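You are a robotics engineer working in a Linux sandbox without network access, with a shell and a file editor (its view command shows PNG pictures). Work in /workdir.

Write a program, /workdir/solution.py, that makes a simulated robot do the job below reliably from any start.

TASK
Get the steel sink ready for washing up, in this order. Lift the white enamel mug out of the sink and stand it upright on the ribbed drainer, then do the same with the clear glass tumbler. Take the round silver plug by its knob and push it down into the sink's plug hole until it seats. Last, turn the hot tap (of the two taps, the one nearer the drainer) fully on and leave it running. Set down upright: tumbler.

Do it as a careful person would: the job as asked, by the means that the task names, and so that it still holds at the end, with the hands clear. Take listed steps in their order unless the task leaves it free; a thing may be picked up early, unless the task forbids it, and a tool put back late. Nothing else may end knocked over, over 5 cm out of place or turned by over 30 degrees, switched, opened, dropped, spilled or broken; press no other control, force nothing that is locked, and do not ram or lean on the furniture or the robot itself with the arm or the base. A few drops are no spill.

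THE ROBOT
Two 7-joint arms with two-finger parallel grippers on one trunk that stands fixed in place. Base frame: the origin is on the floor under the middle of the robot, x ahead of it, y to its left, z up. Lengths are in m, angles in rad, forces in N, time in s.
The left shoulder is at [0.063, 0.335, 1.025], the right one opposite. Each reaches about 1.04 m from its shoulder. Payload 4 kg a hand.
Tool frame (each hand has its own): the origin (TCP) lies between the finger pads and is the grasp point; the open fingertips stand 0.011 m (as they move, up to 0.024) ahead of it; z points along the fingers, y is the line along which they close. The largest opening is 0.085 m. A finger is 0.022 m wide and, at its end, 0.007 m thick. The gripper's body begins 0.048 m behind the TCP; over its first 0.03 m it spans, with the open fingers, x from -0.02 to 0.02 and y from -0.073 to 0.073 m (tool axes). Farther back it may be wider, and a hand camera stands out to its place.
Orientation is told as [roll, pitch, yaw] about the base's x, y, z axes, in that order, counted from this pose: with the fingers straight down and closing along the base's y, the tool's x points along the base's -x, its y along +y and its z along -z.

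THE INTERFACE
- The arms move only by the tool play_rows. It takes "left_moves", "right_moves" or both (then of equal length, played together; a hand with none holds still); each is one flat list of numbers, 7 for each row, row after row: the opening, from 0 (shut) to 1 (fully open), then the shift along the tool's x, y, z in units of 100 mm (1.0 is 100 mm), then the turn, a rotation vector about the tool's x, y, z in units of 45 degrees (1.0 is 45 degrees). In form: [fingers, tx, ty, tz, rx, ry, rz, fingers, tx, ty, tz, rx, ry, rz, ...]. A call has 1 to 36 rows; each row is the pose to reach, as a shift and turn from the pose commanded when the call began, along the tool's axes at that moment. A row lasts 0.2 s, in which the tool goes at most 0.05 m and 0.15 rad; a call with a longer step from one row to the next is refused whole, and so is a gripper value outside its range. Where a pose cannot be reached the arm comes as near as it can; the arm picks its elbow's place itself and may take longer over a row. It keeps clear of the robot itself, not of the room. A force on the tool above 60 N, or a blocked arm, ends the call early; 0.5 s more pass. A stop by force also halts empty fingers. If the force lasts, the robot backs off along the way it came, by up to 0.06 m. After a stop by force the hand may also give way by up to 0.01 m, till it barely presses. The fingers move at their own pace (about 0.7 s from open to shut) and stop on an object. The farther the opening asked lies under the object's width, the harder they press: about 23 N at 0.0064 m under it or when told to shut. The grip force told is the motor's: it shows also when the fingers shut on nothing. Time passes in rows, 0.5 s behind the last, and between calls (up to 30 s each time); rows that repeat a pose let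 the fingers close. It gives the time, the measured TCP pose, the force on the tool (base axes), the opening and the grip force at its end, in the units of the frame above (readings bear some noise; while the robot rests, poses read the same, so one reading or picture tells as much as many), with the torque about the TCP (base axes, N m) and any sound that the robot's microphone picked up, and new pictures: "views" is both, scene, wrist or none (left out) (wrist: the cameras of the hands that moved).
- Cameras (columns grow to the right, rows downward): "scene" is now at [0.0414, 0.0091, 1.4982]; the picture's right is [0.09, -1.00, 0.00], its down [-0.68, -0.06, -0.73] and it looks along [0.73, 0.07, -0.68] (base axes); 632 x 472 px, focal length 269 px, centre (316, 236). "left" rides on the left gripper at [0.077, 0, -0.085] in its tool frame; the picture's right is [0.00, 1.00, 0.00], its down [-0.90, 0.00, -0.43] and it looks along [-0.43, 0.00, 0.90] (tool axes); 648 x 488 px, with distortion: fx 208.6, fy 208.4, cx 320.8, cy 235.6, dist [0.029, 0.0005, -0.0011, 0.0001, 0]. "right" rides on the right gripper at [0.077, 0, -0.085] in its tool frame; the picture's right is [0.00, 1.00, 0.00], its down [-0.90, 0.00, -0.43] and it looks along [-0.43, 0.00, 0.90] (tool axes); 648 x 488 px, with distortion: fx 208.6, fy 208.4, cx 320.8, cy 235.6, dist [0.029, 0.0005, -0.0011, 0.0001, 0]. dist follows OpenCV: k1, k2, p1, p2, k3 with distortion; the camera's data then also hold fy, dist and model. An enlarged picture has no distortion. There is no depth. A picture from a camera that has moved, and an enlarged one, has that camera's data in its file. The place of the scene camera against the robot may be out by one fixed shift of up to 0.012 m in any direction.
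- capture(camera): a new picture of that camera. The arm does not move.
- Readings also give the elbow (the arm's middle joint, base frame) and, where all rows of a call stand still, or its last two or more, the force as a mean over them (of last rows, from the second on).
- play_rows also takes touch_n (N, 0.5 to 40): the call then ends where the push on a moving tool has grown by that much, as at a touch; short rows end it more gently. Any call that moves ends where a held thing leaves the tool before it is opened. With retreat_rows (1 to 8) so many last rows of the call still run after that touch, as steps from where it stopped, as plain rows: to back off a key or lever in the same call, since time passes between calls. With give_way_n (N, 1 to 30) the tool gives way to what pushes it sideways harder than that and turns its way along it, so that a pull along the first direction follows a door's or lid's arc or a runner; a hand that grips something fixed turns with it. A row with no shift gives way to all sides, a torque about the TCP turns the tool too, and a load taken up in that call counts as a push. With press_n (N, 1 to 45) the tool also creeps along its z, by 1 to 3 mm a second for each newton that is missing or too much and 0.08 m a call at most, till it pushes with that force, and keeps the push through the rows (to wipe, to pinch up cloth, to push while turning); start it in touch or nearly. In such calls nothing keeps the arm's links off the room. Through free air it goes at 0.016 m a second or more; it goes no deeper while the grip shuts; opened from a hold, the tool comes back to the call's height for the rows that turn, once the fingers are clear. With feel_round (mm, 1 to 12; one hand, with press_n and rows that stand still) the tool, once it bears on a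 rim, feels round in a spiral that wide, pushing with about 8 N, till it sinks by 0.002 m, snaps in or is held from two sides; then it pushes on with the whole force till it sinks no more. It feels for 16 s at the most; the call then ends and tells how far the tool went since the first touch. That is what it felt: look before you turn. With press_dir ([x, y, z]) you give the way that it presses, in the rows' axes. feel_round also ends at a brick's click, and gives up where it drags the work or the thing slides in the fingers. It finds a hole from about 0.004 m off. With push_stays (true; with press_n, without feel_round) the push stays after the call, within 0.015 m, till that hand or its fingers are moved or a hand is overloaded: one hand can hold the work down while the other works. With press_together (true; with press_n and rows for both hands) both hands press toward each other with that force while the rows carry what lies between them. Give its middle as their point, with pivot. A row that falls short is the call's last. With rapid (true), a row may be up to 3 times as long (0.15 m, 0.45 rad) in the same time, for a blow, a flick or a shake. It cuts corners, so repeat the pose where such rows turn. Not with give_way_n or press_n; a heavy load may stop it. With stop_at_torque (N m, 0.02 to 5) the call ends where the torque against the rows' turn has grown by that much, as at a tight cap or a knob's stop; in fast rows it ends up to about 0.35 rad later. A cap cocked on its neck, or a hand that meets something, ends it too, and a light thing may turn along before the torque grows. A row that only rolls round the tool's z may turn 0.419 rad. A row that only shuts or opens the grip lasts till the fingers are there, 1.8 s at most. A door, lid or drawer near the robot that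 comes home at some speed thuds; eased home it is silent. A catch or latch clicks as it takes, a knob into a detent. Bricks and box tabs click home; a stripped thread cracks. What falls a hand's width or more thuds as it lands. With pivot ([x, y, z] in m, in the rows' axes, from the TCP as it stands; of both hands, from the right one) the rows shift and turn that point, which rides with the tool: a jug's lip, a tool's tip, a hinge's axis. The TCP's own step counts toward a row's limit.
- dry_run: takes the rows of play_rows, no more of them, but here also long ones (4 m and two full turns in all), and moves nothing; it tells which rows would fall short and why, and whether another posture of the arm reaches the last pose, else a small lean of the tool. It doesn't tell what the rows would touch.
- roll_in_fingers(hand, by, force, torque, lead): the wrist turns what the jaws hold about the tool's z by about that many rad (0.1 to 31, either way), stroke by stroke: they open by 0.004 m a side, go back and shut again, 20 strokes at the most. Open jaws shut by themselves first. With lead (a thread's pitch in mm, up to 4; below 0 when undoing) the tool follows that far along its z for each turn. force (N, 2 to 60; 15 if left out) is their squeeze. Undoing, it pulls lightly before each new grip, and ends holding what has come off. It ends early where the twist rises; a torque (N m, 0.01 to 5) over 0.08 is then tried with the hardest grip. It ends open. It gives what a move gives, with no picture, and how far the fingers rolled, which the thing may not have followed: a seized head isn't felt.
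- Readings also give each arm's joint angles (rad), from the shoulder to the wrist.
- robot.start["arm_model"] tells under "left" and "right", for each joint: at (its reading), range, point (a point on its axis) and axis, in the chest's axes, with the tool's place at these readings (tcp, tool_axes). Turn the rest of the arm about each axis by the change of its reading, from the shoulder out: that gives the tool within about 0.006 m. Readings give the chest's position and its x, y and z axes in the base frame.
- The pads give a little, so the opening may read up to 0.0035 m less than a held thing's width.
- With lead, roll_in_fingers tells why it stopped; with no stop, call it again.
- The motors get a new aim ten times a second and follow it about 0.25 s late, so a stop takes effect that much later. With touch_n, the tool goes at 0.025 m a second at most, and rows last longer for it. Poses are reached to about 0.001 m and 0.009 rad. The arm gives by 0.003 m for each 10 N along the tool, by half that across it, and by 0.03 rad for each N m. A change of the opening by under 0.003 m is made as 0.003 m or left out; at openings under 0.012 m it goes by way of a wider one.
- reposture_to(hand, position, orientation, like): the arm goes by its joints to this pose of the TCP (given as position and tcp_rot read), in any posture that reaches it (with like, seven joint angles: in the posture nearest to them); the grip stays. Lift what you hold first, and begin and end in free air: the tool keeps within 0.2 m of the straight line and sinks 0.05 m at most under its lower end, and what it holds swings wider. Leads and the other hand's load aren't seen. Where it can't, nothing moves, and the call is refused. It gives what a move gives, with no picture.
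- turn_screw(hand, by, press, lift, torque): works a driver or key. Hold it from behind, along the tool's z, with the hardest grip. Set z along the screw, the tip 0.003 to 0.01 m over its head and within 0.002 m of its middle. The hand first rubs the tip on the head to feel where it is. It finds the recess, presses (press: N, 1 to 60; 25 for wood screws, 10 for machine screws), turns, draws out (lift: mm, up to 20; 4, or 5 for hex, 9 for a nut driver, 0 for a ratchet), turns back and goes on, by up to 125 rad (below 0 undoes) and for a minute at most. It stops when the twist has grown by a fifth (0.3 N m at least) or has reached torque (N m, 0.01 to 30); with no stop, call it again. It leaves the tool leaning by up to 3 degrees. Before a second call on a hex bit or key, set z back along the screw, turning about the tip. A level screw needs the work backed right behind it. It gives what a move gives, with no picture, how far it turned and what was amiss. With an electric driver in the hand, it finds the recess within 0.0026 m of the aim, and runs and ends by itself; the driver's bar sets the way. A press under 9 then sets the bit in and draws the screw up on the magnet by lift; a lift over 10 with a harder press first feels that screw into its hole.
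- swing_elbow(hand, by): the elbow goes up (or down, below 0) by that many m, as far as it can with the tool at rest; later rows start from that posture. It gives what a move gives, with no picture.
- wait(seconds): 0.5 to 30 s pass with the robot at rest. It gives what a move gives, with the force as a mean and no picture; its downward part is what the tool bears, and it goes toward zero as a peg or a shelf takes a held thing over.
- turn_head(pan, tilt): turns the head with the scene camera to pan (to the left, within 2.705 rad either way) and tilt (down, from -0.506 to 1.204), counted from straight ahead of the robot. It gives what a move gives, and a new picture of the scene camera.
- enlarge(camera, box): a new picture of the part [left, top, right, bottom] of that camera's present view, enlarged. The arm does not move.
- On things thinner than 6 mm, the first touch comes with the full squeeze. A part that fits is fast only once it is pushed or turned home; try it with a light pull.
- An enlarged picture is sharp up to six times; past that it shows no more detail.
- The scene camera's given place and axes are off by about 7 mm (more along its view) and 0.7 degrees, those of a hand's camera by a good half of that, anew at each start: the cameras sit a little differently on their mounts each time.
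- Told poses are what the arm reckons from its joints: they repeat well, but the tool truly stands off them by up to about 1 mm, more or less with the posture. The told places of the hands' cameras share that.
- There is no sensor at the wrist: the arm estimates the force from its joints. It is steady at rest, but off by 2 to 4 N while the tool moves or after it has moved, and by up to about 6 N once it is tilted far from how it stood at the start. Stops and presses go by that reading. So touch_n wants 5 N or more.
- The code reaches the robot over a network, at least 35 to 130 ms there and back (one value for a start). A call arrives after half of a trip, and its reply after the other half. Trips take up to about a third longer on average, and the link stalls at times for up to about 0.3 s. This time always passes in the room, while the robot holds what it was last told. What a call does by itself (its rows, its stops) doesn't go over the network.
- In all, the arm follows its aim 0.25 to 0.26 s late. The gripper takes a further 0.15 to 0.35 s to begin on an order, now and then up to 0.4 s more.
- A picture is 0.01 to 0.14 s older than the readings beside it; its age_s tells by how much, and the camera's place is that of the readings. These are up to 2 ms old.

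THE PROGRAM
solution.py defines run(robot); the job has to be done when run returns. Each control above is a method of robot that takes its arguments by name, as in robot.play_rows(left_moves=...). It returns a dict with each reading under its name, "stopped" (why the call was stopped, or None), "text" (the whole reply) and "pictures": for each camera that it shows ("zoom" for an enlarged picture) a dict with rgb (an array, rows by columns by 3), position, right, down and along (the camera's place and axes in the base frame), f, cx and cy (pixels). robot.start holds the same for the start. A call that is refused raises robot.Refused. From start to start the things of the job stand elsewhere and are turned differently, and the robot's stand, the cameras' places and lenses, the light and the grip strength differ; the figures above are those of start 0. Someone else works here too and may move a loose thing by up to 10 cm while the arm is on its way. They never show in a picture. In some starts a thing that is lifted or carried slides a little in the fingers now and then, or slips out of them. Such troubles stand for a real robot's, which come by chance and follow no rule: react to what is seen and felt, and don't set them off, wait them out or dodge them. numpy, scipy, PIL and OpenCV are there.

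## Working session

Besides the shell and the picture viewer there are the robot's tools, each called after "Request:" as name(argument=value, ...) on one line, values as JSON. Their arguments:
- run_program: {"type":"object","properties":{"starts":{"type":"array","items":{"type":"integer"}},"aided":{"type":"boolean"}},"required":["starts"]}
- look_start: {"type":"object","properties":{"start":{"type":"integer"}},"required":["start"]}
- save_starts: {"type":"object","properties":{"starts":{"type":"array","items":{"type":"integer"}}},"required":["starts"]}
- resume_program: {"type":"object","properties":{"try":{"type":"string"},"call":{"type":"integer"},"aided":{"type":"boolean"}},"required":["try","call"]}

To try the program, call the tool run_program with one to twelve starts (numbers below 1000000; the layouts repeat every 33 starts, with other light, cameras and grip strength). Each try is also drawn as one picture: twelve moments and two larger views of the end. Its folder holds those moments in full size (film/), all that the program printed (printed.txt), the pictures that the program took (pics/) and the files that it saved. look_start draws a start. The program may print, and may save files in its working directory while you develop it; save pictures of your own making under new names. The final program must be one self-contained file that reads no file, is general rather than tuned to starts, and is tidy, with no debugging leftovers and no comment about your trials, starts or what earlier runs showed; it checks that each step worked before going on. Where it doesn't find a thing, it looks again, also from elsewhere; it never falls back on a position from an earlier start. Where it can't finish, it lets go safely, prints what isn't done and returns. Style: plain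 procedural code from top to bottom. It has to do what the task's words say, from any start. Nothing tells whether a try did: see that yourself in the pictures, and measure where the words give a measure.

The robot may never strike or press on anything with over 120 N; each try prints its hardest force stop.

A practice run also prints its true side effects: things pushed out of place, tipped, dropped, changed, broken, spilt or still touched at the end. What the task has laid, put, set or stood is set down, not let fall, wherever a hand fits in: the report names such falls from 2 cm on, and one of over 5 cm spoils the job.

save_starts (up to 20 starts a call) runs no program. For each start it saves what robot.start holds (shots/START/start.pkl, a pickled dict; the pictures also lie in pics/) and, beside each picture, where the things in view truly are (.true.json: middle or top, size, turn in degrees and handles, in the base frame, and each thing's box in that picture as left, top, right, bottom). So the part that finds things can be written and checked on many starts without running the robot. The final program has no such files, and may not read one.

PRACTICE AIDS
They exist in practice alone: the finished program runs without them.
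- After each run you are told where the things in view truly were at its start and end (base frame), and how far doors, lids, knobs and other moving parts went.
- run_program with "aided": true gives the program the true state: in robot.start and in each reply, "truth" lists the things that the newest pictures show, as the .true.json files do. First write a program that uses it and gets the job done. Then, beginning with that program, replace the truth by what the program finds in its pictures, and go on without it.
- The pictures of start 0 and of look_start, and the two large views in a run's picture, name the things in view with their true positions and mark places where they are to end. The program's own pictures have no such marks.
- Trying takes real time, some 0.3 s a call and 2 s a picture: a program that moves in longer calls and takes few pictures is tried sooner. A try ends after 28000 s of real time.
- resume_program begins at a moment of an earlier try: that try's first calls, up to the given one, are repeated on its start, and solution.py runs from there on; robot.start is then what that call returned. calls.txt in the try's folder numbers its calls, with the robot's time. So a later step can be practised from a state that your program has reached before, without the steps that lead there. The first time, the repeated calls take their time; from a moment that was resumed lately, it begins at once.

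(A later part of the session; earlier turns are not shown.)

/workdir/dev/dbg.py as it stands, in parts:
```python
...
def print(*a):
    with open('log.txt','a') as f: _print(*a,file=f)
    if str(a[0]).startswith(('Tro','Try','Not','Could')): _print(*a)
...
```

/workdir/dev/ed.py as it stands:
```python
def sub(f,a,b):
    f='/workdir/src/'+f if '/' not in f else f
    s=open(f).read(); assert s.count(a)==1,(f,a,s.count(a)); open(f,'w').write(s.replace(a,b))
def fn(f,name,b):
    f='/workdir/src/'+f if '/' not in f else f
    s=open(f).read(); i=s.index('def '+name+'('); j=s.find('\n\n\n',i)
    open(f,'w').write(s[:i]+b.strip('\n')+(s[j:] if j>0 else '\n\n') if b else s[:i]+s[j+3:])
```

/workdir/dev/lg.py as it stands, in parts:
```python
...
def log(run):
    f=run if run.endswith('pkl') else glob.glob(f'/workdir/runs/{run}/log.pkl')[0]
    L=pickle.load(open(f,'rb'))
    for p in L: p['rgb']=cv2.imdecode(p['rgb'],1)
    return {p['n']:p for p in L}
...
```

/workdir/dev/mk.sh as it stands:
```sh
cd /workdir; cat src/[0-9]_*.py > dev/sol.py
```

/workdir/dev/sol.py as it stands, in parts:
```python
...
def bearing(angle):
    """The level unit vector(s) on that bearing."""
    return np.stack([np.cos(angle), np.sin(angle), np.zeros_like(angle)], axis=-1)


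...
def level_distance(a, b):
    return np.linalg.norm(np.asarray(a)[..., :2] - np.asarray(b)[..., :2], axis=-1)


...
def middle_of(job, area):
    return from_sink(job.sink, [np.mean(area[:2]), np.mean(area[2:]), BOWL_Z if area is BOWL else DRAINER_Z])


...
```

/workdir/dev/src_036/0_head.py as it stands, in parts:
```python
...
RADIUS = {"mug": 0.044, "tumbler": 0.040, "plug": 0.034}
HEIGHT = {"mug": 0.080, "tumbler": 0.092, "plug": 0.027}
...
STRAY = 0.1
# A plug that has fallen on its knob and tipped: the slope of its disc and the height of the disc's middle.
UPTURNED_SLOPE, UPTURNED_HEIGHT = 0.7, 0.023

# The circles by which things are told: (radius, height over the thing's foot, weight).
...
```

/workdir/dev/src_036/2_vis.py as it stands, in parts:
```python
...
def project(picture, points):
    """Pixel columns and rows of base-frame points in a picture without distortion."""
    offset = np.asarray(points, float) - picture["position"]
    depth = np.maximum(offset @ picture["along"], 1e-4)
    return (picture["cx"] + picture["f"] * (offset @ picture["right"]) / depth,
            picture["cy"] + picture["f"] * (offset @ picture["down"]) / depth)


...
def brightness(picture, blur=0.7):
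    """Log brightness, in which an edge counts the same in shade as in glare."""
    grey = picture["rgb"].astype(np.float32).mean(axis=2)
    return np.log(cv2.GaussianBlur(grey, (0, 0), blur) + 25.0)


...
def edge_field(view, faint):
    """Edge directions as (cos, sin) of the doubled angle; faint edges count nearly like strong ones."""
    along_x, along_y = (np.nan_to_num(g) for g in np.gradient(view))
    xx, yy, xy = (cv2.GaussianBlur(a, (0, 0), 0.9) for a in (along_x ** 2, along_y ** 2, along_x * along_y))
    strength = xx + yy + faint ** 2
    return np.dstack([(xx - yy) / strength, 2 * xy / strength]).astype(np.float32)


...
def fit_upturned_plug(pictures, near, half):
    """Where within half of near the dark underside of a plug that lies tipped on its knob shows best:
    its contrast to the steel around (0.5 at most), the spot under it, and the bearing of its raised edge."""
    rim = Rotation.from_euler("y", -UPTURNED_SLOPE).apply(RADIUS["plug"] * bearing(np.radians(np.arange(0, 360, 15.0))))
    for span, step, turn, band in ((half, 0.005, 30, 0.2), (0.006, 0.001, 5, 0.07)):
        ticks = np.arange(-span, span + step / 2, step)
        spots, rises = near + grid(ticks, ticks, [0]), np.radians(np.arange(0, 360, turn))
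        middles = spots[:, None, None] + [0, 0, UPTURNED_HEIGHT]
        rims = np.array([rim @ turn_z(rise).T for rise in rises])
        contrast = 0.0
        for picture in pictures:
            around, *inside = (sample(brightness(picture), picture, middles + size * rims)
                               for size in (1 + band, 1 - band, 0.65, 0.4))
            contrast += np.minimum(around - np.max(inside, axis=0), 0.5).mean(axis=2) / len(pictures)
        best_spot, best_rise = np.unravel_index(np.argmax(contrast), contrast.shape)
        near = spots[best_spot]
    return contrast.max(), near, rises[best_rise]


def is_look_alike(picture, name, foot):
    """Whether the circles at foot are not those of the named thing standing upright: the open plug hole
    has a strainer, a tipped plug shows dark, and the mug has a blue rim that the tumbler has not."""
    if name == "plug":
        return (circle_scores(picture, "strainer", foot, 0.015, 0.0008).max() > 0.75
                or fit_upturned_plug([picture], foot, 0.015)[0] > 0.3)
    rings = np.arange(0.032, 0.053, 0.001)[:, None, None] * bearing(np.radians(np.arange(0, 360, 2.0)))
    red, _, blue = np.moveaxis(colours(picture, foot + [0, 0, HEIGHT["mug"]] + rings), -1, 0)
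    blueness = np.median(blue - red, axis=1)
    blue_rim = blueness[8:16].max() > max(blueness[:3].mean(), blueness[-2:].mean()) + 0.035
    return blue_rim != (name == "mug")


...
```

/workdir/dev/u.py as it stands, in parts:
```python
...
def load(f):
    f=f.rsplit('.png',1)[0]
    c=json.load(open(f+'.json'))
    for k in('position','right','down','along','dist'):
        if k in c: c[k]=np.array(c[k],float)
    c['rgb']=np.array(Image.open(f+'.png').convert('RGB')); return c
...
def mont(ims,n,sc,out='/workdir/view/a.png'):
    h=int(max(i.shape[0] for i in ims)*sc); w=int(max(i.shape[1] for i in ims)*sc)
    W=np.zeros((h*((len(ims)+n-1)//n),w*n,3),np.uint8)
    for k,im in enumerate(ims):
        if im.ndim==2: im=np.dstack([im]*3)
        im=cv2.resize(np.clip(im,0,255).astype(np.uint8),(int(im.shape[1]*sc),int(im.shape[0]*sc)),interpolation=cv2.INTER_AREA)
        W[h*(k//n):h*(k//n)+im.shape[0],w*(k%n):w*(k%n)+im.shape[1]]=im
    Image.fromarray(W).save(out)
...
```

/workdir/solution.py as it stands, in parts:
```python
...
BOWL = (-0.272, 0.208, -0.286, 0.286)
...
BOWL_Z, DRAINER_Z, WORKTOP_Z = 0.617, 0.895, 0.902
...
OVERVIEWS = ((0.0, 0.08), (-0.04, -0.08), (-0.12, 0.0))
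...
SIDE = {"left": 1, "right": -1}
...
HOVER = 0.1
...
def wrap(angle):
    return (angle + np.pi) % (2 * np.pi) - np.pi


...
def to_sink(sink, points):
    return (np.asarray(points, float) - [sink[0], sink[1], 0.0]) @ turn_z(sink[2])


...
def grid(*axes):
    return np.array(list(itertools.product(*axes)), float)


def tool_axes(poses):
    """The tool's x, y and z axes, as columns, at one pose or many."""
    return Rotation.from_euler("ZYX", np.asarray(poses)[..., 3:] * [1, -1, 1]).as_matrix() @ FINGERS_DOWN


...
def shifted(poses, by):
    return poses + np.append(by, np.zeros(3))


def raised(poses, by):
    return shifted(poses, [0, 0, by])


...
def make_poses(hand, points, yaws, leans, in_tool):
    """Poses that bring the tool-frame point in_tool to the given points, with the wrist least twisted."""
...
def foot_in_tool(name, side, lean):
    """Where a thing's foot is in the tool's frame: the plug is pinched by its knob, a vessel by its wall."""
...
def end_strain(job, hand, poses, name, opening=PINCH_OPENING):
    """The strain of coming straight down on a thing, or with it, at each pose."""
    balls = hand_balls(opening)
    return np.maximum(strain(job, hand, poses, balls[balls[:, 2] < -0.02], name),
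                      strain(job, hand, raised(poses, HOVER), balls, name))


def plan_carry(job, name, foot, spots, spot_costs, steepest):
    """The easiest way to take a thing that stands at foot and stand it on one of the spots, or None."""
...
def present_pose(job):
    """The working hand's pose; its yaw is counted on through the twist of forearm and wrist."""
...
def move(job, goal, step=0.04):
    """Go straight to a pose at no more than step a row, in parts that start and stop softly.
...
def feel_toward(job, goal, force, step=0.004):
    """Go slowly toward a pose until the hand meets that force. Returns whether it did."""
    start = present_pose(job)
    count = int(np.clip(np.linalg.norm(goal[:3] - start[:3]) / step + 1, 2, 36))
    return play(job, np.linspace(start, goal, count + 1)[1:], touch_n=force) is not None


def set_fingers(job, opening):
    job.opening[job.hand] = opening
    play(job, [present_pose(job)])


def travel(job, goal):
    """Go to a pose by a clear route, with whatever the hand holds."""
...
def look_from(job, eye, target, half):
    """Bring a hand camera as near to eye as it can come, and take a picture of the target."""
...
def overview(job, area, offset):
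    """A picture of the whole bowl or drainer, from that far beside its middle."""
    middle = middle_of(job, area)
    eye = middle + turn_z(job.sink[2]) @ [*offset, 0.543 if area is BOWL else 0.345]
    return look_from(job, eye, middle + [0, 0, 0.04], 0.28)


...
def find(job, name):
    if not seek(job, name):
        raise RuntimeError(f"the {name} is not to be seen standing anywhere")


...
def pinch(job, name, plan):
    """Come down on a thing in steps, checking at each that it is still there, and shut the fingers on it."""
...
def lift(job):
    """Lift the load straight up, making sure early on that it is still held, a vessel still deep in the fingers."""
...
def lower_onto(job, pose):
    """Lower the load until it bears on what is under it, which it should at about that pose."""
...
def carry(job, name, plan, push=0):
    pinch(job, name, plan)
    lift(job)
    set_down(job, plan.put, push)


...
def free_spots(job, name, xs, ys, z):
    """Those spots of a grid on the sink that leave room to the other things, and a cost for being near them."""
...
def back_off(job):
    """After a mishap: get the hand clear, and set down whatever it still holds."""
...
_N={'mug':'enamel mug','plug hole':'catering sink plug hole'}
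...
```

```bash
cd /workdir && cat dev/lg.py; ls runs/037_start240/pics | sed -n '1,200p' | grep png | tr '\n' ' '; python3 dev/lg.py 037_start240 3 0.66 85 88 90 92 94 96; cat dev/exp8.py | head -60; cat dev/build.sh
```

```text
import sys,pickle,glob,cv2,numpy as np
sys.path.insert(0,'/workdir/dev')
from u import mont
def log(run):
    f=run if run.endswith('pkl') else glob.glob(f'/workdir/runs/{run}/log.pkl')[0]
    L=pickle.load(open(f,'rb'))
    for p in L: p['rgb']=cv2.imdecode(p['rgb'],1)
    return {p['n']:p for p in L}
if __name__=='__main__':
    L=log(sys.argv[1]); mont([L[int(n)]['rgb'] for n in sys.argv[4:]],int(sys.argv[2]),float(sys.argv[3]))
000_left.png 000_right.png 000_scene.png 010_scene.png 011_zoom.png 017_zoom.png 019_zoom.png 023_zoom.png 026_zoom.png 028_zoom.png 030_zoom.png 034_zoom.png 045_zoom.png 047_zoom.png 052_zoom.png 055_zoom.png 057_zoom.png 059_zoom.png 062_zoom.png 067_zoom.png 073_zoom.png 075_zoom.png 077_zoom.png 080_zoom.png 082_zoom.png 093_zoom.png 095_zoom.png 100_zoom.png 106_zoom.png 108_zoom.png 115_zoom.png 117_zoom.png 119_zoom.png 122_zoom.png 128_zoom.png 130_zoom.png 132_zoom.png 136_zoom.png 142_zoom.png 144_zoom.png 146_zoom.png 149_zoom.png 155_zoom.png 157_zoom.png 159_zoom.png 162_zoom.png 169_zoom.png 172_zoom.png 174_zoom.png 176_zoom.png 182_zoom.png 184_zoom.png 186_zoom.png 189_zoom.png 195_zoom.png 197_zoom.png 199_zoom.png 202_zoom.png 207_zoom.png 209_zoom.png 212_zoom.png 215_zoom.png 222_zoom.png 224_zoom.png 226_zoom.png 228_zoom.png 234_zoom.png 236_zoom.png 238_zoom.png 241_zoom.png 247_zoom.png 249_zoom.png 251_zoom.png 253_zoom.png 259_zoom.png 261_zoom.png 263_zoom.png 266_zoom.png 272_zoom.png 274_zoom.png 276_zoom.png 278_zoom.png 284_zoom.png 287_zoom.png 289_zoom.png 292_zoom.png 298_zoom.png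 300_zoom.png 302_zoom.png 304_zoom.png 309_zoom.png 311_zoom.png 314_zoom.png 
_sd=stand_on_drainer; _S8={}
def stand_on_drainer(job,name):
    for k in range(2):
        if _S8.get(name,0)<2:
            _S8[name]=_S8.get(name,0)+1
            find(job,name); foot=job.things[name].foot; loc=to_sink(job.sink,foot)
            if loc[0]<0.03: continue
            goal=from_sink(job.sink,[min(.155,loc[0]+.1),np.clip(loc[1]*1.15,-.225,.225),BOWL_Z])
            if level_distance(goal,foot)<.01: continue
            plan=plan_carry(job,name,foot,foot[None],np.zeros(1),1.05); best=None
            yaws=np.radians(np.arange(0,360,10.))
            for lean,hand,side in itertools.product(np.arange(0,1.06,.075),SIDE,(-1,1)):
                held=foot_in_tool(name,side,lean); t=make_poses(hand,foot,yaws,lean,held)
                c=end_strain(job,hand,t,name)+end_strain(job,hand,shifted(t,goal-foot),name)+lean
                h=job.things[name].handle
                if h is not None: c+=np.where(np.abs(wrap(yaws+side*np.pi/2-h))<.8,np.inf,0)
                if best is None or c.min()<best.cost: best=SimpleNamespace(cost=c.min(),hand=hand,held=held,take=t[np.argmin(c)])
            print('Try: shove',name,loc.round(2),round(best.cost,2))
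            if best.cost<99:
                pinch(job,name,best); feel_toward(job,shifted(present_pose(job),goal-foot+[0,0,.002]),12,.005); let_go(job)
    return _sd(job,name)
cd /workdir; sh dev/mk.sh; cp dev/sol.py solution.py; if [ "$1" = dbg ]; then cat dev/dbg.py >> solution.py; fi; python3 -c "import solution"Traceback (most recent call last):
  File "/workdir/dev/lg.py", line 10, in <module>
    L=log(sys.argv[1]); mont([L[int(n)]['rgb'] for n in sys.argv[4:]],int(sys.argv[2]),float(sys.argv[3]))
                              ~^^^^^^^^
KeyError: 88
```

```bash
cd /workdir && python3 -c "
import sys; sys.path.insert(0,'dev')
from lg import *
L=log('037_start240'); k=[n for n in L if 79<n<100]; print(k, L[k[0]].keys())
mont([L[n]['rgb'] for n in k[:6]],3,.66)"; cat dev/dbg.py; cat shots/0/pics/000_scene.true.json | head -c 1500
```

```text
[80, 85, 87, 92, 94, 96, 98] dict_keys(['position', 'right', 'down', 'along', 'f', 'cx', 'cy', 'age_s', 'rgb', 'n', 'truth', 'cam', 'pose', 'shift', 'load', 'sink', 'by'])


# ======== debug
import pickle, traceback
np.set_printoptions(precision=4,suppress=True,linewidth=200)
_L=[]; _T={}; _J=[None]; _print=print
def print(*a):
    with open('log.txt','a') as f: _print(*a,file=f)
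    if str(a[0]).startswith(('Tro','Try','Not','Could')): _print(*a)
def _fmt(v):
    if isinstance(v,SimpleNamespace): return 'job' if hasattr(v,'robot') else '{'+' '.join(f'{k}={_fmt(x)}' for k,x in vars(v).items() if k!='balls')+'}'
    if isinstance(v,dict): return 'pic#%s'%v.get('n')
    if isinstance(v,np.ndarray): return str(v) if v.size<9 else f'arr{v.shape}'
    if isinstance(v,(float,np.floating)): return '%.4g'%v
    if isinstance(v,(tuple,list)): return '('+', '.join(_fmt(x) for x in v[:4])+')'
    return str(v)
def _wrap(n,extra=None):
    f=globals()[n]
    def g(*a,**k):
        if a and hasattr(a[0],'robot'): _J[0]=a[0]
        r=f(*a,**k)
        if n=='plan_carry' and a[2] is not a[0].things[a[1]].foot: return r
        print('  %.0f'%_J[0].readings['clock'] if _J[0] else '',n,' '.join(_fmt(x) for x in a if not hasattr(x,'robot')),'->',_fmt(r),extra(a,r) if extra else '')
        return r
    globals()[n]=g
_N={'mug':'enamel mug','plug hole':'catering sink plug hole'}
def _true(name):
    t=_T.get(_N.get(name,name))
    if not t: return None,None
    if 'top' in t: return np.array(t['top']),t
    c=np.array(t['centre'],float); c[2]-=HEIGHT[name]/2
    if name=='mug': c-=0.016*bearing(np.radians(t['yaw']))
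    return c,t
def _loc(a,r):
    c,t=_true(a[1]); return '' if c is None else 'ERR %s tilt %s yaw %s'%(np.round(1000*(r[1]-c),1),t.get('tilt'),t.get('yaw'))
def _st(a,r):
    j=a[0]; return 'at %s F %s w %s el %s'%(present_pose(j),reading(j,'ft_force'),reading(j,'grip_width'),str(reading(j,'elbow')[2])+' q '+str(reading(j,'joint angles')[4:].round(1)))
class _R:
    def __init__(s,r): s.r=r; s.start=r.start; s.Refused=r.Refused; s.n=0
    def __getattr__(s,n):
        def f(**k):
            r=getattr(s.r,n)(**k); s.n+=1
            if r.get('truth') and r.get('pictures'): _T.update({t['name']:t for t in r['truth']})
            odd=[l for l in r['text'].split('\n') if l and not l.startswith(('left','right','chest','head','clock'))]
            odd=[o for o in odd if 'as much as was asked' not in o and 'so far' not in o]
            if n=='swing_elbow': h=k['hand']; j=_J[0]; print('  swing',s.n,'%.1f'%(r['clock']-j.readings['clock']),h,'by %.3f'%k['by'],'got %.3f'%(r[h+'_elbow'][2]-j.readings[h+'_elbow'][2]),'tcp moved %.4f'%np.linalg.norm(np.subtract(r[h+'_position'],j.readings[h+'_position'])),present_pose(j),'el %.2f'%r[h+'_elbow'][2],np.round(r[h+'_joint angles'][4:],1),'load' if j.load else '')
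            if n=='reposture_to': print('  reposture',s.n,r[k['hand']+'_joint angles'])
            if odd and n!='enlarge': print('  ! call',s.n,[o[:300] for o in odd])
            if n=='play_rows' and traceback.extract_stack()[-3].name=='open_hot_tap': h=_J[0].hand; print('  arc',r[h+'_position'],r[h+'_ft_force'])
            if n=='play_rows' and _J[0].load: h=_J[0].hand; print('    carry',s.n,'%.0f'%r['clock'],r[h+'_position'],r[h+'_grip_width'],r[h+'_finger_force'])
            if n=='enlarge':
                p=r['pictures']['zoom']; p['n']=s.n; j=_J[0]
                _L.append({**p,'rgb':cv2.imencode('.png',p['rgb'])[1],'truth':dict(_T),'cam':k['camera'],'pose':present_pose(j) if j and j.hand else None,'shift':j.camera_shifts.get(j.hand) if j else None,'load':dict(vars(j.load)) if j and j.load else None,'sink':j.sink if j else None,'by':[x.name for x in traceback.extract_stack() if x.name not in('g','f')][-4:]})
            return r
        return f
_wrap('locate',_loc)
_ctv=clear_the_view
def clear_the_view(job): _J[0]=job; _ctv(job)
for _n in ('plan_turn_over','fit_upturned_plug','plan_carry','camera_shift','match_sink','is_look_alike','knob_is_up'): _wrap(_n)
_wrap('inspect',lambda a,r:_fmt(a[0].things.get(a[1])))
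_wrap('look_at_tap',lambda a,r:str({k:v for k,v in _T.get('hot tap head',{}).items() if k in('centre','now')}))
for _n in ('feel_toward','set_fingers'): _wrap(_n,_st)
_uh=use_hand
def use_hand(job,hand):
    if job.hand: print('  use_hand',job.hand,hand,'q',reading(job,'joint angles').round(2).tolist())
    _uh(job,hand)
_run=run
def run(robot):
    try: _run(_R(robot))
    finally: pickle.dump(_L,open('log.pkl','wb'))
{"time_s": 0.0, "things": [{"name": "enamel mug", "centre": [0.789, -0.281, 0.657], "size": [0.118, 0.086, 0.08], "yaw": -101.0, "tilt": 0, "foot_top_z": [0.617, 0.697], "handles": [[0.779, -0.337, 0.668]], "box": [389, 257, 420, 286]}, {"name": "catering sink drainer", "top": [0.725, 0.345, 0.895], "size": [0.509, 0.51], "yaw": -90.0}, {"name": "tumbler", "centre": [0.586, -0.375, 0.663], "size": [0.08, 0.078, 0.092], "yaw": -20.0, "tilt": 0, "foot_top_z": [0.617, 0.709], "box": [431, 302, 457, 313]}, {"name": "plug", "centre": [0.668, 0.269, 0.908], "size": [0.068, 0.068, 0.027], "yaw": -82.0, "tilt": 0, "foot_top_z": [0.895, 0.922], "handles": [[0.668, 0.269, 0.917]], "box": [244, 233, 265, 248]}, {"name": "catering sink plug hole", "top": [0.73, -0.228, 0.617], "size": [0.024, 0.024], "yaw": -90.0}, {"name": "hot tap head", "centre": [0.99, -0.138, 1.073], "handles": [[0.99, -0.138, 1.076]], "moves": "turns", "axis": [0.0, 0.0, 1.0], "pivot": [0.99, -0.138, 1.054], "now": 0.0, "shut_open": [0.0, 85.0], "box": [372, 145, 393, 158]}]}
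```

View /workdir/view/a.png

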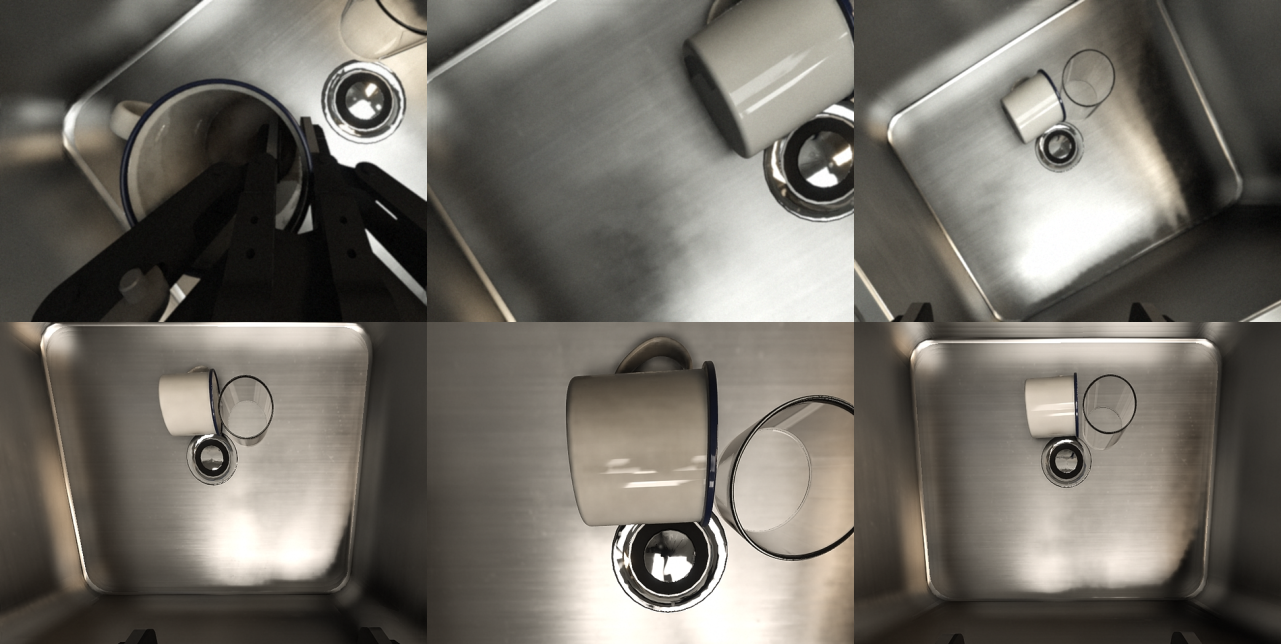

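```bash
cd /workdir && cp -r src dev/src_037 && cat dev/u.py | head -20 && cat > dev/exp9.py <<'EOF'

# harness: lay the vessels on their sides
def _tip(job,name,rng):
    find(job,name); foot=job.things[name].foot; yaws=np.radians(np.arange(0,360,10.)); best=None
    spots=np.vstack([free_spots(job,name,(-.15,-.08,0,.08),(-.15,-.08,.08,.15),BOWL_Z)[0]])
    so,yo=grid(range(len(spots)),yaws).T; so=so.astype(int)
    for lean,hand,side,sw in itertools.product(np.arange(0,.76,.15),SIDE,(-1,1),(-1.15,1.15)):
        held=foot_in_tool(name,side,lean); t=make_poses(hand,foot,yaws,lean,held)
        c=end_strain(job,hand,t,name); h=job.things[name].handle
        if h is not None: c+=np.where(np.abs(wrap(yaws+side*np.pi/2-h))<1.,np.inf,0)
        if lean+sw>1.4 or lean+sw<-.9: continue
        p=make_poses(hand,spots[so]+[0,0,.04],yo,lean+sw,held)
        pc=end_strain(job,hand,p,name)+rng.uniform(0,2,len(p))
        if best is None or c.min()+pc.min()<best.cost: best=SimpleNamespace(cost=c.min()+pc.min(),hand=hand,held=held,take=t[np.argmin(c)],put=p[np.argmin(pc)])
    print('Try: tip',name,round(best.cost,2),best.put.round(2))
    if best.cost>99:
        carry(job,name,plan_carry(job,name,foot,spots,5*to_sink(job.sink,spots)[:,0],1.05)); return _tip(job,name,rng)
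    pinch(job,name,best); lift(job); job.load.balls=job.load.balls[:1]
    travel(job,raised(best.put,HOVER)); lower_onto(job,best.put); set_fingers(job,.03); job.load=None; job.things.pop(name)
    p=present_pose(job); d=-tool_axes(p)[:,2]; d[2]*=.5; d/=np.linalg.norm(d)
    feel_toward(job,shifted(p,.045*d),15,.005); move(job,raised(present_pose(job),.1),.02)
EOF
cat > dev/exp9a.py <<'EOF'
def stand_on_drainer(job,name):
    rng=np.random.default_rng(int(1e4*job.robot.start['left_position'][0]))
    try: _tip(job,name,rng)
    except RuntimeError as e: print('Try failed',e); back_off(job)
    for o in OVERVIEWS: overview(job,BOWL,o)
    t=_T[_N.get(name,name)]; c=np.array(t['centre']); print('Try:',name,t['centre'],t['tilt'],t['yaw'])
    for o in ([-.05,.06,.22],[-.05,-.06,.22],[0.03,0,.22]): look_from(job,c+o,c,.09)
    c[2]=BOWL_Z; job.things[name]=SimpleNamespace(foot=c,handle=None)
    return True
def seat_plug(job): return True
keep_on_drainer=open_hot_tap=seat_plug
EOF
sh dev/build.sh dbg; cat dev/exp9.py dev/exp9a.py >> solution.py
```

```text
import json,numpy as np,cv2,glob,os
from PIL import Image
def load(f):
    f=f.rsplit('.png',1)[0]
    c=json.load(open(f+'.json'))
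    for k in('position','right','down','along','dist'):
        if k in c: c[k]=np.array(c[k],float)
    c['rgb']=np.array(Image.open(f+'.png').convert('RGB')); return c
def ray(c,u,v):
    if 'dist' in c:
        K=np.array([[c['f'],0,c['cx']],[0,c['fy'],c['cy']],[0,0,1]])
        x,y=cv2.undistortPoints(np.array([[[u,v]]],float),K,c['dist'])[0,0]
    else: x,y=(u-c['cx'])/c['f'],(v-c['cy'])/c.get('fy',c['f'])
    return c['along']+x*c['right']+y*c['down']
def hit(c,u,v,z,ax=2):
    d=ray(c,u,v); return c['position']+d*(z-c['position'][ax])/d[ax]
import pickle
def data():
    return {int(f.split('start')[1].split('/')[0]):pickle.load(open(f,'rb')) for f in sorted(glob.glob('/workdir/runs/012_start*/data.pkl'),key=lambda f:int(f.split('start')[1].split('/')[0]))}
def mont(ims,n,sc,out='/workdir/view/a.png'):
```

Request:
run_program(starts=[0,14,26,29,12], aided=true)

```text
start 0: the program ran to its end; ended at 203 s after 121 calls; force stops 0; side effects: dirty mug tipped; picture: runs/038_start0/film.png
truly, at the start (base frame, m): enamel mug middle [0.789, -0.281, 0.657], turned -101.0 degrees; catering sink drainer top [0.725, 0.345, 0.895], turned -90.0 degrees; tumbler middle [0.586, -0.375, 0.663], turned -20.0 degrees; plug middle [0.668, 0.269, 0.908], turned -82.0 degrees; catering sink plug hole top [0.73, -0.228, 0.617], turned -90.0 degrees; hot tap head middle [0.99, -0.138, 1.073], turned to 0.0 degrees (shut 0.0, open 85.0)
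truly, at the end (base frame, m): enamel mug middle [0.59, -0.145, 0.652], turned -116.0 degrees; catering sink drainer top [0.725, 0.345, 0.895], turned -90.0 degrees; tumbler middle [0.647, -0.296, 0.663], turned -20.0 degrees; plug middle [0.668, 0.269, 0.908], turned -82.0 degrees; catering sink plug hole top [0.73, -0.228, 0.617], turned -90.0 degrees; hot tap head middle [0.99, -0.138, 1.073], turned to 0.0 degrees (shut 0.0, open 85.0)
truly, parts that move: hot tap head turns from 0 (shut) to 85 (open) degrees: 0 at the start, 0 to 0 on the way, 0 at the end; cold tap head turns from 0 (shut) to 85 (open) degrees: 0 at the start, 0 to 0 on the way, 0 at the end
Try: tip mug 0.12 [ 0.63 -0.11  0.68 -1.4  -0.7   0.  ]
Try: mug [0.59, -0.145, 0.652] 88 -116.0
Try: tip tumbler 0.2 [ 0.76 -0.22  0.69 -1.75 -0.4   0.  ]
Try failed the tumbler is no longer where it was
Try: tumbler [0.647, -0.296, 0.663] 0 -20.0

start 14: the program ran to its end; ended at 237 s after 131 calls; force stops 0; side effects: dirty glass tipped; enamel mug was let fall 2 cm into its place; picture: runs/038_start14/film.png
truly, at the start (base frame, m): enamel mug middle [0.6, -0.251, 0.657], turned -106.0 degrees; catering sink drainer top [0.725, 0.296, 0.895], turned -90.0 degrees; tumbler middle [0.88, -0.48, 0.663], turned -65.0 degrees; plug middle [0.556, 0.066, 0.908], turned 15.0 degrees; catering sink plug hole top [0.73, -0.277, 0.617], turned -90.0 degrees; hot tap head middle [0.99, -0.187, 1.073], turned to 0.0 degrees (shut 0.0, open 85.0)
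truly, at the end (base frame, m): enamel mug middle [0.598, -0.249, 0.657], turned -115.0 degrees; catering sink drainer top [0.725, 0.296, 0.895], turned -90.0 degrees; tumbler middle [0.789, -0.355, 0.655], turned 14.0 degrees; plug middle [0.556, 0.066, 0.908], turned 15.0 degrees; catering sink plug hole top [0.73, -0.277, 0.617], turned -90.0 degrees; hot tap head middle [0.99, -0.187, 1.073], turned to 0.0 degrees (shut 0.0, open 85.0)
truly, parts that move: hot tap head turns from 0 (shut) to 85 (open) degrees: 0 at the start, 0 to 0 on the way, 0 at the end; cold tap head turns from 0 (shut) to 85 (open) degrees: 0 at the start, 0 to 0 on the way, 0 at the end
Try: tip mug 0.11 [ 0.61 -0.26  0.68 -0.52 -0.55  0.  ]
Try: mug [0.598, -0.249, 0.657] 0 -115.0
Try: tip tumbler 0.18 [ 0.77 -0.37  0.69  1.75 -0.4   0.  ]
Try: tumbler [0.789, -0.355, 0.655] 87 14.0

start 26: the program ran to its end; ended at 216 s after 124 calls; force stops 0; side effects: dirty glass tipped; dirty mug was dragged, not carried; picture: runs/038_start26/film.png
truly, at the start (base frame, m): enamel mug middle [0.597, -0.048, 0.657], turned 116.0 degrees; catering sink drainer top [0.725, 0.445, 0.895], turned -90.0 degrees; tumbler middle [0.82, -0.355, 0.663], turned -114.0 degrees; plug middle [0.739, 0.226, 0.908], turned -65.0 degrees; catering sink plug hole top [0.73, -0.128, 0.617], turned -90.0 degrees; hot tap head middle [0.99, -0.038, 1.073], turned to 0.0 degrees (shut 0.0, open 85.0)
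truly, at the end (base frame, m): enamel mug middle [0.637, 0.029, 0.657], turned 114.0 degrees; catering sink drainer top [0.725, 0.445, 0.895], turned -90.0 degrees; tumbler middle [0.649, -0.205, 0.655], turned -7.0 degrees; plug middle [0.739, 0.226, 0.908], turned -65.0 degrees; catering sink plug hole top [0.73, -0.128, 0.617], turned -90.0 degrees; hot tap head middle [0.99, -0.038, 1.073], turned to 0.0 degrees (shut 0.0, open 85.0)
truly, parts that move: hot tap head turns from 0 (shut) to 85 (open) degrees: 0 at the start, 0 to 0 on the way, 0 at the end; cold tap head turns from 0 (shut) to 85 (open) degrees: 0 at the start, 0 to 0 on the way, 0 at the end
Try: tip mug 0.13 [ 0.64 -0.21  0.68  1.05 -0.4   0.  ]
Try failed the mug is no longer where it was
Try: mug [0.637, 0.029, 0.657] 0 114.0
Try: tip tumbler 0.1 [ 0.62 -0.2   0.69  1.4  -0.4   0.  ]
Try: tumbler [0.649, -0.205, 0.655] 87 -7.0

start 29: the program ran to its end; ended at 248 s after 138 calls; force stops 0; side effects: dirty mug tipped; dirty glass tipped; picture: runs/038_start29/film.png
truly, at the start (base frame, m): enamel mug middle [0.522, -0.13, 0.657], turned 76.0 degrees; catering sink drainer top [0.725, 0.345, 0.895], turned -90.0 degrees; tumbler middle [0.678, -0.261, 0.663], turned 23.0 degrees; plug middle [0.681, 0.181, 0.908], turned 139.0 degrees; catering sink plug hole top [0.73, -0.228, 0.617], turned -90.0 degrees; hot tap head middle [0.99, -0.138, 1.073], turned to 0.0 degrees (shut 0.0, open 85.0)
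truly, at the end (base frame, m): enamel mug middle [0.605, -0.208, 0.651], turned -157.0 degrees; catering sink drainer top [0.725, 0.345, 0.895], turned -90.0 degrees; tumbler middle [0.737, -0.133, 0.655], turned 172.0 degrees; plug middle [0.681, 0.181, 0.908], turned 139.0 degrees; catering sink plug hole top [0.73, -0.228, 0.617], turned -90.0 degrees; hot tap head middle [0.99, -0.138, 1.073], turned to 0.0 degrees (shut 0.0, open 85.0)
truly, parts that move: hot tap head turns from 0 (shut) to 85 (open) degrees: 0 at the start, 0 to 0 on the way, 0 at the end; cold tap head turns from 0 (shut) to 85 (open) degrees: 0 at the start, 0 to 0 on the way, 0 at the end
Try: tip mug 0.29 [ 0.55 -0.21  0.68 -1.4  -0.4   0.  ]
Try: mug [0.605, -0.208, 0.652] 88 -157.0
Try: tip tumbler 0.7 [ 0.76 -0.14  0.68 -1.75 -0.55  0.  ]
Try: tumbler [0.737, -0.133, 0.655] 87 172.0

start 12: the program ran to its end; ended at 223 s after 118 calls; force stops 0; side effects: dirty mug tipped; dirty glass tipped; dirty mug was dropped, not set down; dirty glass was not pressed home; picture: runs/038_start12/film.png
truly, at the start (base frame, m): enamel mug middle [0.686, 0.534, 0.657], turned -42.0 degrees; catering sink drainer top [0.339, 0.757, 0.895], turned -45.0 degrees; tumbler middle [0.595, 0.382, 0.663], turned -94.0 degrees; plug middle [0.267, 0.542, 0.908], turned -98.0 degrees; catering sink plug hole top [0.748, 0.355, 0.617], turned -45.0 degrees; hot tap head middle [0.868, 0.603, 1.073], turned to 0.0 degrees (shut 0.0, open 85.0)
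truly, at the end (base frame, m): enamel mug middle [0.812, 0.436, 0.652], turned 121.0 degrees; catering sink drainer top [0.339, 0.757, 0.895], turned -45.0 degrees; tumbler middle [0.727, 0.213, 0.655], turned -96.0 degrees; plug middle [0.267, 0.542, 0.908], turned -98.0 degrees; catering sink plug hole top [0.748, 0.355, 0.617], turned -45.0 degrees; hot tap head middle [0.868, 0.603, 1.073], turned to 0.0 degrees (shut 0.0, open 85.0)
truly, parts that move: hot tap head turns from 0 (shut) to 85 (open) degrees: 0 at the start, 0 to 0 on the way, 0 at the end; cold tap head turns from 0 (shut) to 85 (open) degrees: 0 at the start, 0 to 0 on the way, 0 at the end
Try: tip mug 0.34 [ 0.81  0.22  0.67 -0.35  1.15  0.  ]
Try: mug [0.812, 0.436, 0.652] 88 121.0
Try: tip tumbler 0.15 [ 0.73  0.19  0.68 -0.7   1.3   0.  ]
Try failed stopped in row 3 (left hand): the arm was blocked (forearm on something outside); the commanded pose is now the measured one
Try: tumbler [0.727, 0.213, 0.655] 87 -96.0
```

```bash
cd /workdir && sh dev/build.sh && cat > dev/ly.py <<'EOF'
import sys; sys.path.insert(0,'/workdir/dev')
from lg import *
import sol
from sol import *
np.set_printoptions(precision=4,suppress=True,linewidth=200)
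def fix(p): return {**p,'position':p['position']+tool_axes(p['pose'])@p['shift']}
def cases():
    out=[]
    for s in (0,14,26,29,12):
        P=[fix(p) for p in log(f'038_start{s}').values() if 'stand_on_drainer' in p['by'] and '_tip' not in p['by'] and p['shift'] is not None and 'true_up_camera' not in p['by']]
        for name,Q in (('mug',P[:6]),('tumbler',P[6:12])):
            t=Q[-1]['truth'][{'mug':'enamel mug'}.get(name,name)]
            out.append(SimpleNamespace(s=s,name=name,over=Q[:3],close=Q[3:],t=t,sink=Q[0]['sink']))
    return out
if __name__=='__main__':
    C=[c for c in cases() if c.t['tilt']>45]
    for c in C: print(c.s,c.name,c.t)
    mont([p['rgb'] for c in C if c.name=='tumbler' for p in [c.over[0]]+c.close[:2]],3,.62)
EOF
python3 dev/ly.py
```

```text
Traceback (most recent call last):
  File "/workdir/dev/ly.py", line 16, in <module>
    C=[c for c in cases() if c.t['tilt']>45]
                  ~~~~~^^
  File "/workdir/dev/ly.py", line 12, in cases
    t=Q[-1]['truth'][{'mug':'enamel mug'}.get(name,name)]
      ~^^^^
IndexError: list index out of range
```

View /workdir/view/a.png

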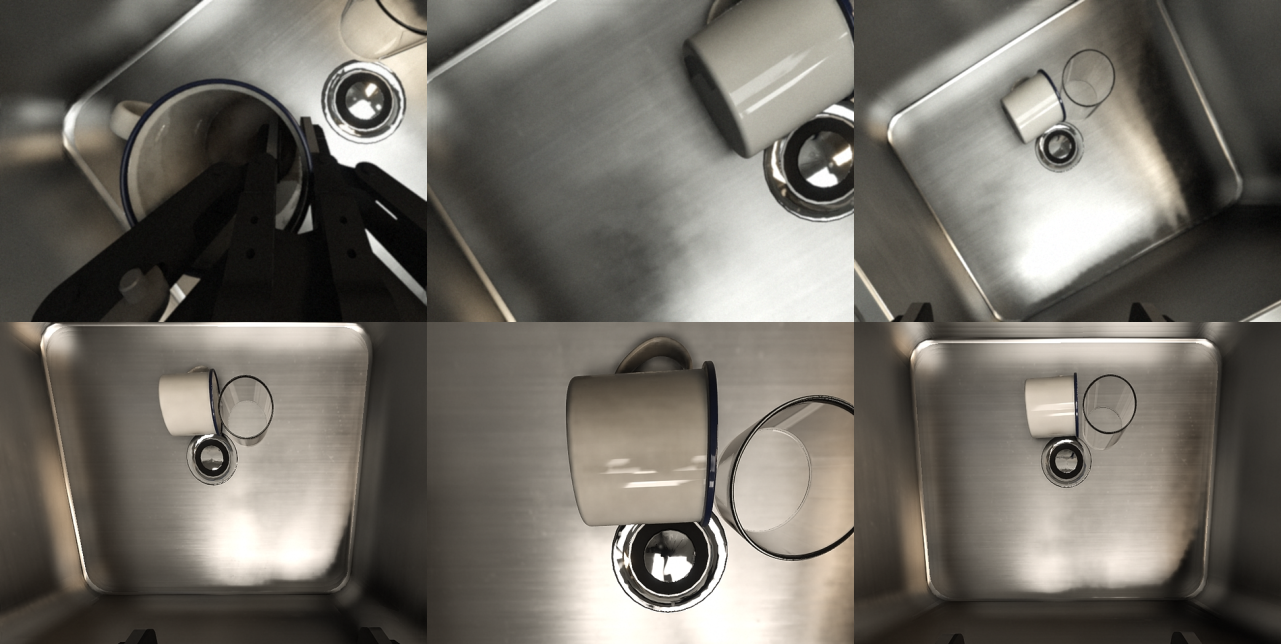

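```bash
cd /workdir && python3 - <<'EOF'
import sys; sys.path.insert(0,'dev')
from ed import *
sub('/workdir/dev/ly.py',"""if 'stand_on_drainer' in p['by'] and '_tip' not in p['by'] and p['shift'] is not None and 'true_up_camera' not in p['by']]
        for name,Q in (('mug',P[:6]),('tumbler',P[6:12])):""","""if p['shift'] is not None and 'true_up_camera' not in p['by']]
        I=[i for i,p in enumerate(P) if 'stand_on_drainer' in p['by']]
        for name,Q in (('mug',P[I[0]-3:I[0]+3]),('tumbler',P[I[3]-3:I[3]+3])):""")
EOF
python3 dev/ly.py
```

```text
0 mug {'name': 'enamel mug', 'centre': [0.59, -0.145, 0.652], 'size': [0.118, 0.086, 0.08], 'yaw': -116.0, 'tilt': 88, 'foot_top_z': [0.583, 0.72], 'handles': [[0.579, -0.193, 0.623]]}
14 tumbler {'name': 'tumbler', 'centre': [0.789, -0.355, 0.655], 'size': [0.08, 0.078, 0.092], 'yaw': 14.0, 'tilt': 87, 'foot_top_z': [0.606, 0.703]}
26 tumbler {'name': 'tumbler', 'centre': [0.649, -0.205, 0.655], 'size': [0.08, 0.078, 0.092], 'yaw': -7.0, 'tilt': 87, 'foot_top_z': [0.606, 0.703]}
29 mug {'name': 'enamel mug', 'centre': [0.605, -0.208, 0.652], 'size': [0.118, 0.086, 0.08], 'yaw': -157.0, 'tilt': 88, 'foot_top_z': [0.583, 0.72], 'handles': [[0.564, -0.237, 0.623]]}
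29 tumbler {'name': 'tumbler', 'centre': [0.737, -0.133, 0.655], 'size': [0.08, 0.078, 0.092], 'yaw': 172.0, 'tilt': 87, 'foot_top_z': [0.607, 0.702]}
12 mug {'name': 'enamel mug', 'centre': [0.812, 0.436, 0.652], 'size': [0.118, 0.086, 0.08], 'yaw': 121.0, 'tilt': 88, 'foot_top_z': [0.583, 0.72], 'handles': [[0.797, 0.484, 0.623]]}
12 tumbler {'name': 'tumbler', 'centre': [0.727, 0.213, 0.655], 'size': [0.08, 0.078, 0.092], 'yaw': -96.0, 'tilt': 87, 'foot_top_z': [0.598, 0.712]}
```

View /workdir/view/a.png

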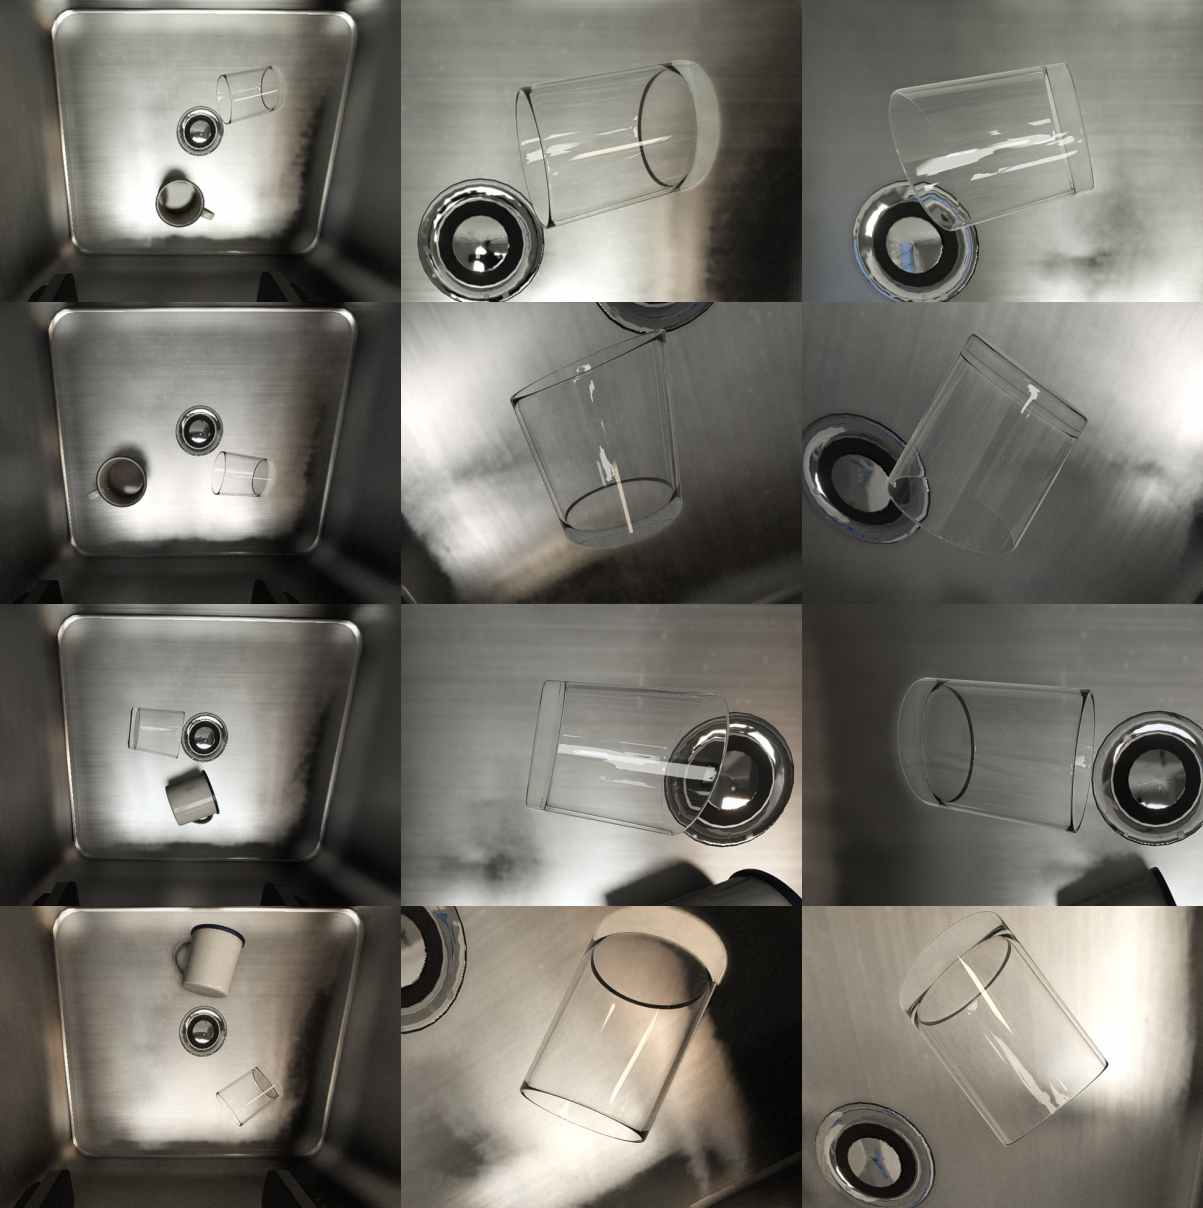

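```bash
cd /workdir && cat > /tmp/e.py <<'EOF'
import sys; sys.path.insert(0,'/workdir/dev')
from ed import *
sub('0_head.py','''# A plug that has fallen on its knob and tipped: the slope of its disc and the height of the disc's middle.
UPTURNED_SLOPE, UPTURNED_HEIGHT = 0.7, 0.023
''','''# A vessel's radius at its foot and under its rim.
TAPER = {"mug": (0.0405, 0.041), "tumbler": (0.0345, 0.039)}
# A thing that has fallen over, a vessel on its side or the plug on its knob:
# how far its axis is then tilted, and the height of its middle.
FALLEN_TILT = {"mug": 1.535, "tumbler": 1.52, "plug": 2.44}
FALLEN_HEIGHT = {"mug": 0.042, "tumbler": 0.038, "plug": 0.023}
''')
sub('2_vis.py','''    rim = Rotation.from_euler("y", -UPTURNED_SLOPE).apply(RADIUS["plug"] * bearing(np.radians(np.arange(0, 360, 15.0))))
''','''    rim = RADIUS["plug"] * Rotation.from_euler("y", FALLEN_TILT["plug"]).apply(bearing(np.radians(range(0, 360, 15))))
''')
sub('2_vis.py','[0, 0, UPTURNED_HEIGHT]','[0, 0, FALLEN_HEIGHT["plug"]]')
sub('2_vis.py','def is_look_alike(','''def lying_outlines(name, spots, mouth, eye):
    """Points round a vessel as eye sees it, if it lies on each of the spots with its mouth on that bearing."""
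    axis = np.sin(FALLEN_TILT[name]) * bearing(mouth) + [0, 0, np.cos(FALLEN_TILT[name])]
    middles = spots[:, None] + [0, 0, FALLEN_HEIGHT[name]]
    across = np.cross(axis, eye - middles)
    across /= np.linalg.norm(across, axis=2, keepdims=True)
    lap = np.arange(0.05, 4, 0.1)[:, None]
    along = np.interp(lap, range(5), (-0.5, -0.5, 0.5, 0.5, -0.5))
    around = np.interp(lap, range(5), (0.1, 3.04, 3.04, 0.1, 0.1))
    outward = np.cos(around) * across + np.sin(around) * np.cross(across, axis)
    return middles + HEIGHT[name] * along * axis + np.interp(along, (-0.5, 0.5), TAPER[name]) * outward


def fit_lying_vessel(pictures, name, near, half):
    """Where within half of near a vessel that lies on its side shows best:
    how well its outline fits (1 at best), the spot under it, and the bearing of its mouth."""
    for span, step, turn in ((half, 0.006, 15), (0.006, 0.0006, 2)):
        ticks = np.arange(-span, span + step / 2, step)
        spots, mouths = near + grid(ticks, ticks, [0]), np.radians(np.arange(0, 360, turn))
        scores = np.zeros((len(spots), len(mouths)))
        for picture in pictures:
            blur = 0.4 * step * picture["f"] / np.linalg.norm(near - picture["position"])
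            field = cv2.GaussianBlur(edge_field(brightness(picture), 0.012), (0, 0), blur)
            for k, mouth in enumerate(mouths):
                columns, rows = np.float32(project(picture, lying_outlines(name, spots, mouth, picture["position"])))
                cos, sin = cv2.split(cv2.remap(field, columns, rows, cv2.INTER_LINEAR))
                normals = np.arctan2(-np.gradient(rows, axis=1), np.gradient(columns, axis=1))
                scores[:, k] += (cos * np.cos(2 * normals) + sin * np.sin(2 * normals)).mean(axis=1) / len(pictures)
        best_spot, best_mouth = np.unravel_index(np.argmax(scores), scores.shape)
        near = spots[best_spot]
    return scores.max(), near, mouths[best_mouth]


def is_look_alike(''')
EOF
python3 /tmp/e.py; sh dev/mk.sh; cat > dev/ly2.py <<'EOF'
from ly import *
import time
def draw(p,name,spot,m):
    im=p['rgb'].copy(); c,r=project(p,lying_outlines(name,spot[None],m,p['position'])[0])
    for i,(a,b) in enumerate(zip(c,r)): cv2.circle(im,(int(round(a)),int(round(b))),2,(255,0,0) if 20<=i<30 else (0,255,0),-1)
    return im
ims=[]
for c in cases():
    t0=time.time(); job=SimpleNamespace(sink=c.sink)
    s,spot,m=fit_lying_vessel(c.over,c.name,middle_of(job,BOWL),.26); t1=time.time()
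    near=spot if level_distance(spot,c.t['centre'])<.03 else np.array([*c.t['centre'][:2],BOWL_Z])
    s2,spot2,m2=fit_lying_vessel(c.close[:2],c.name,near,.02)
    T=np.array(c.t['centre'])
    if c.name=='mug': T=T-.016*.9*bearing(np.radians(c.t['yaw']))
    print(c.s,c.name,'tilt',c.t['tilt'],'%.1fs'%(t1-t0),'%.2f'%s,(1e3*(spot-T)[:2]).round(1),round(np.degrees(m)),'| %.2f'%s2,(1e3*(spot2-T)[:2]).round(1),round(np.degrees(m2)),'yaw',c.t['yaw'])
    if c.t['tilt']>45: ims+= [draw(p,c.name,spot2,m2) for p in c.close[:1+(c.name=='mug')]]
mont(ims[:9],3,.62)
EOF
cd dev; python3 ly2.py
```

```text
0 mug tilt 88 2.2s 0.79 [ 5.2 -1.7] 332 | 0.73 [ 1.4 -0.7] 332 yaw -116.0
0 tumbler tilt 0 2.1s 0.65 [-44.2 158.1] 332 | 0.30 [3.4 1. ] 278 yaw -20.0
14 mug tilt 0 2.1s 0.53 [4.  2.6] 314 | 0.45 [-5.8  1.8] 246 yaw -115.0
14 tumbler tilt 87 2.1s 0.50 [-177.4  118.1] 334 | 0.80 [0.4 1.6] 104 yaw 14.0
26 mug tilt 0 2.1s 0.51 [ 6.7 -1.8] 294 | 0.43 [ 5.3 -0.8] 58 yaw 114.0
26 tumbler tilt 87 2.1s 0.67 [-0.1  1.2] 84 | 0.78 [0.3 0.4] 84 yaw -7.0
29 mug tilt 88 2.2s 0.76 [0.5 0.2] 292 | 0.69 [-0.9 -2.4] 292 yaw -157.0
29 tumbler tilt 87 2.2s 0.55 [-118.3  -74.6] 294 | 0.75 [-1.4 -0.2] 262 yaw 172.0
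12 mug tilt 88 2.3s 0.79 [1.7 0. ] 32 | 0.67 [0.9 1. ] 32 yaw 121.0
12 tumbler tilt 87 2.3s 0.68 [ 96.  209.5] 212 | 0.79 [-0.2  0.4] 172 yaw -96.0
```

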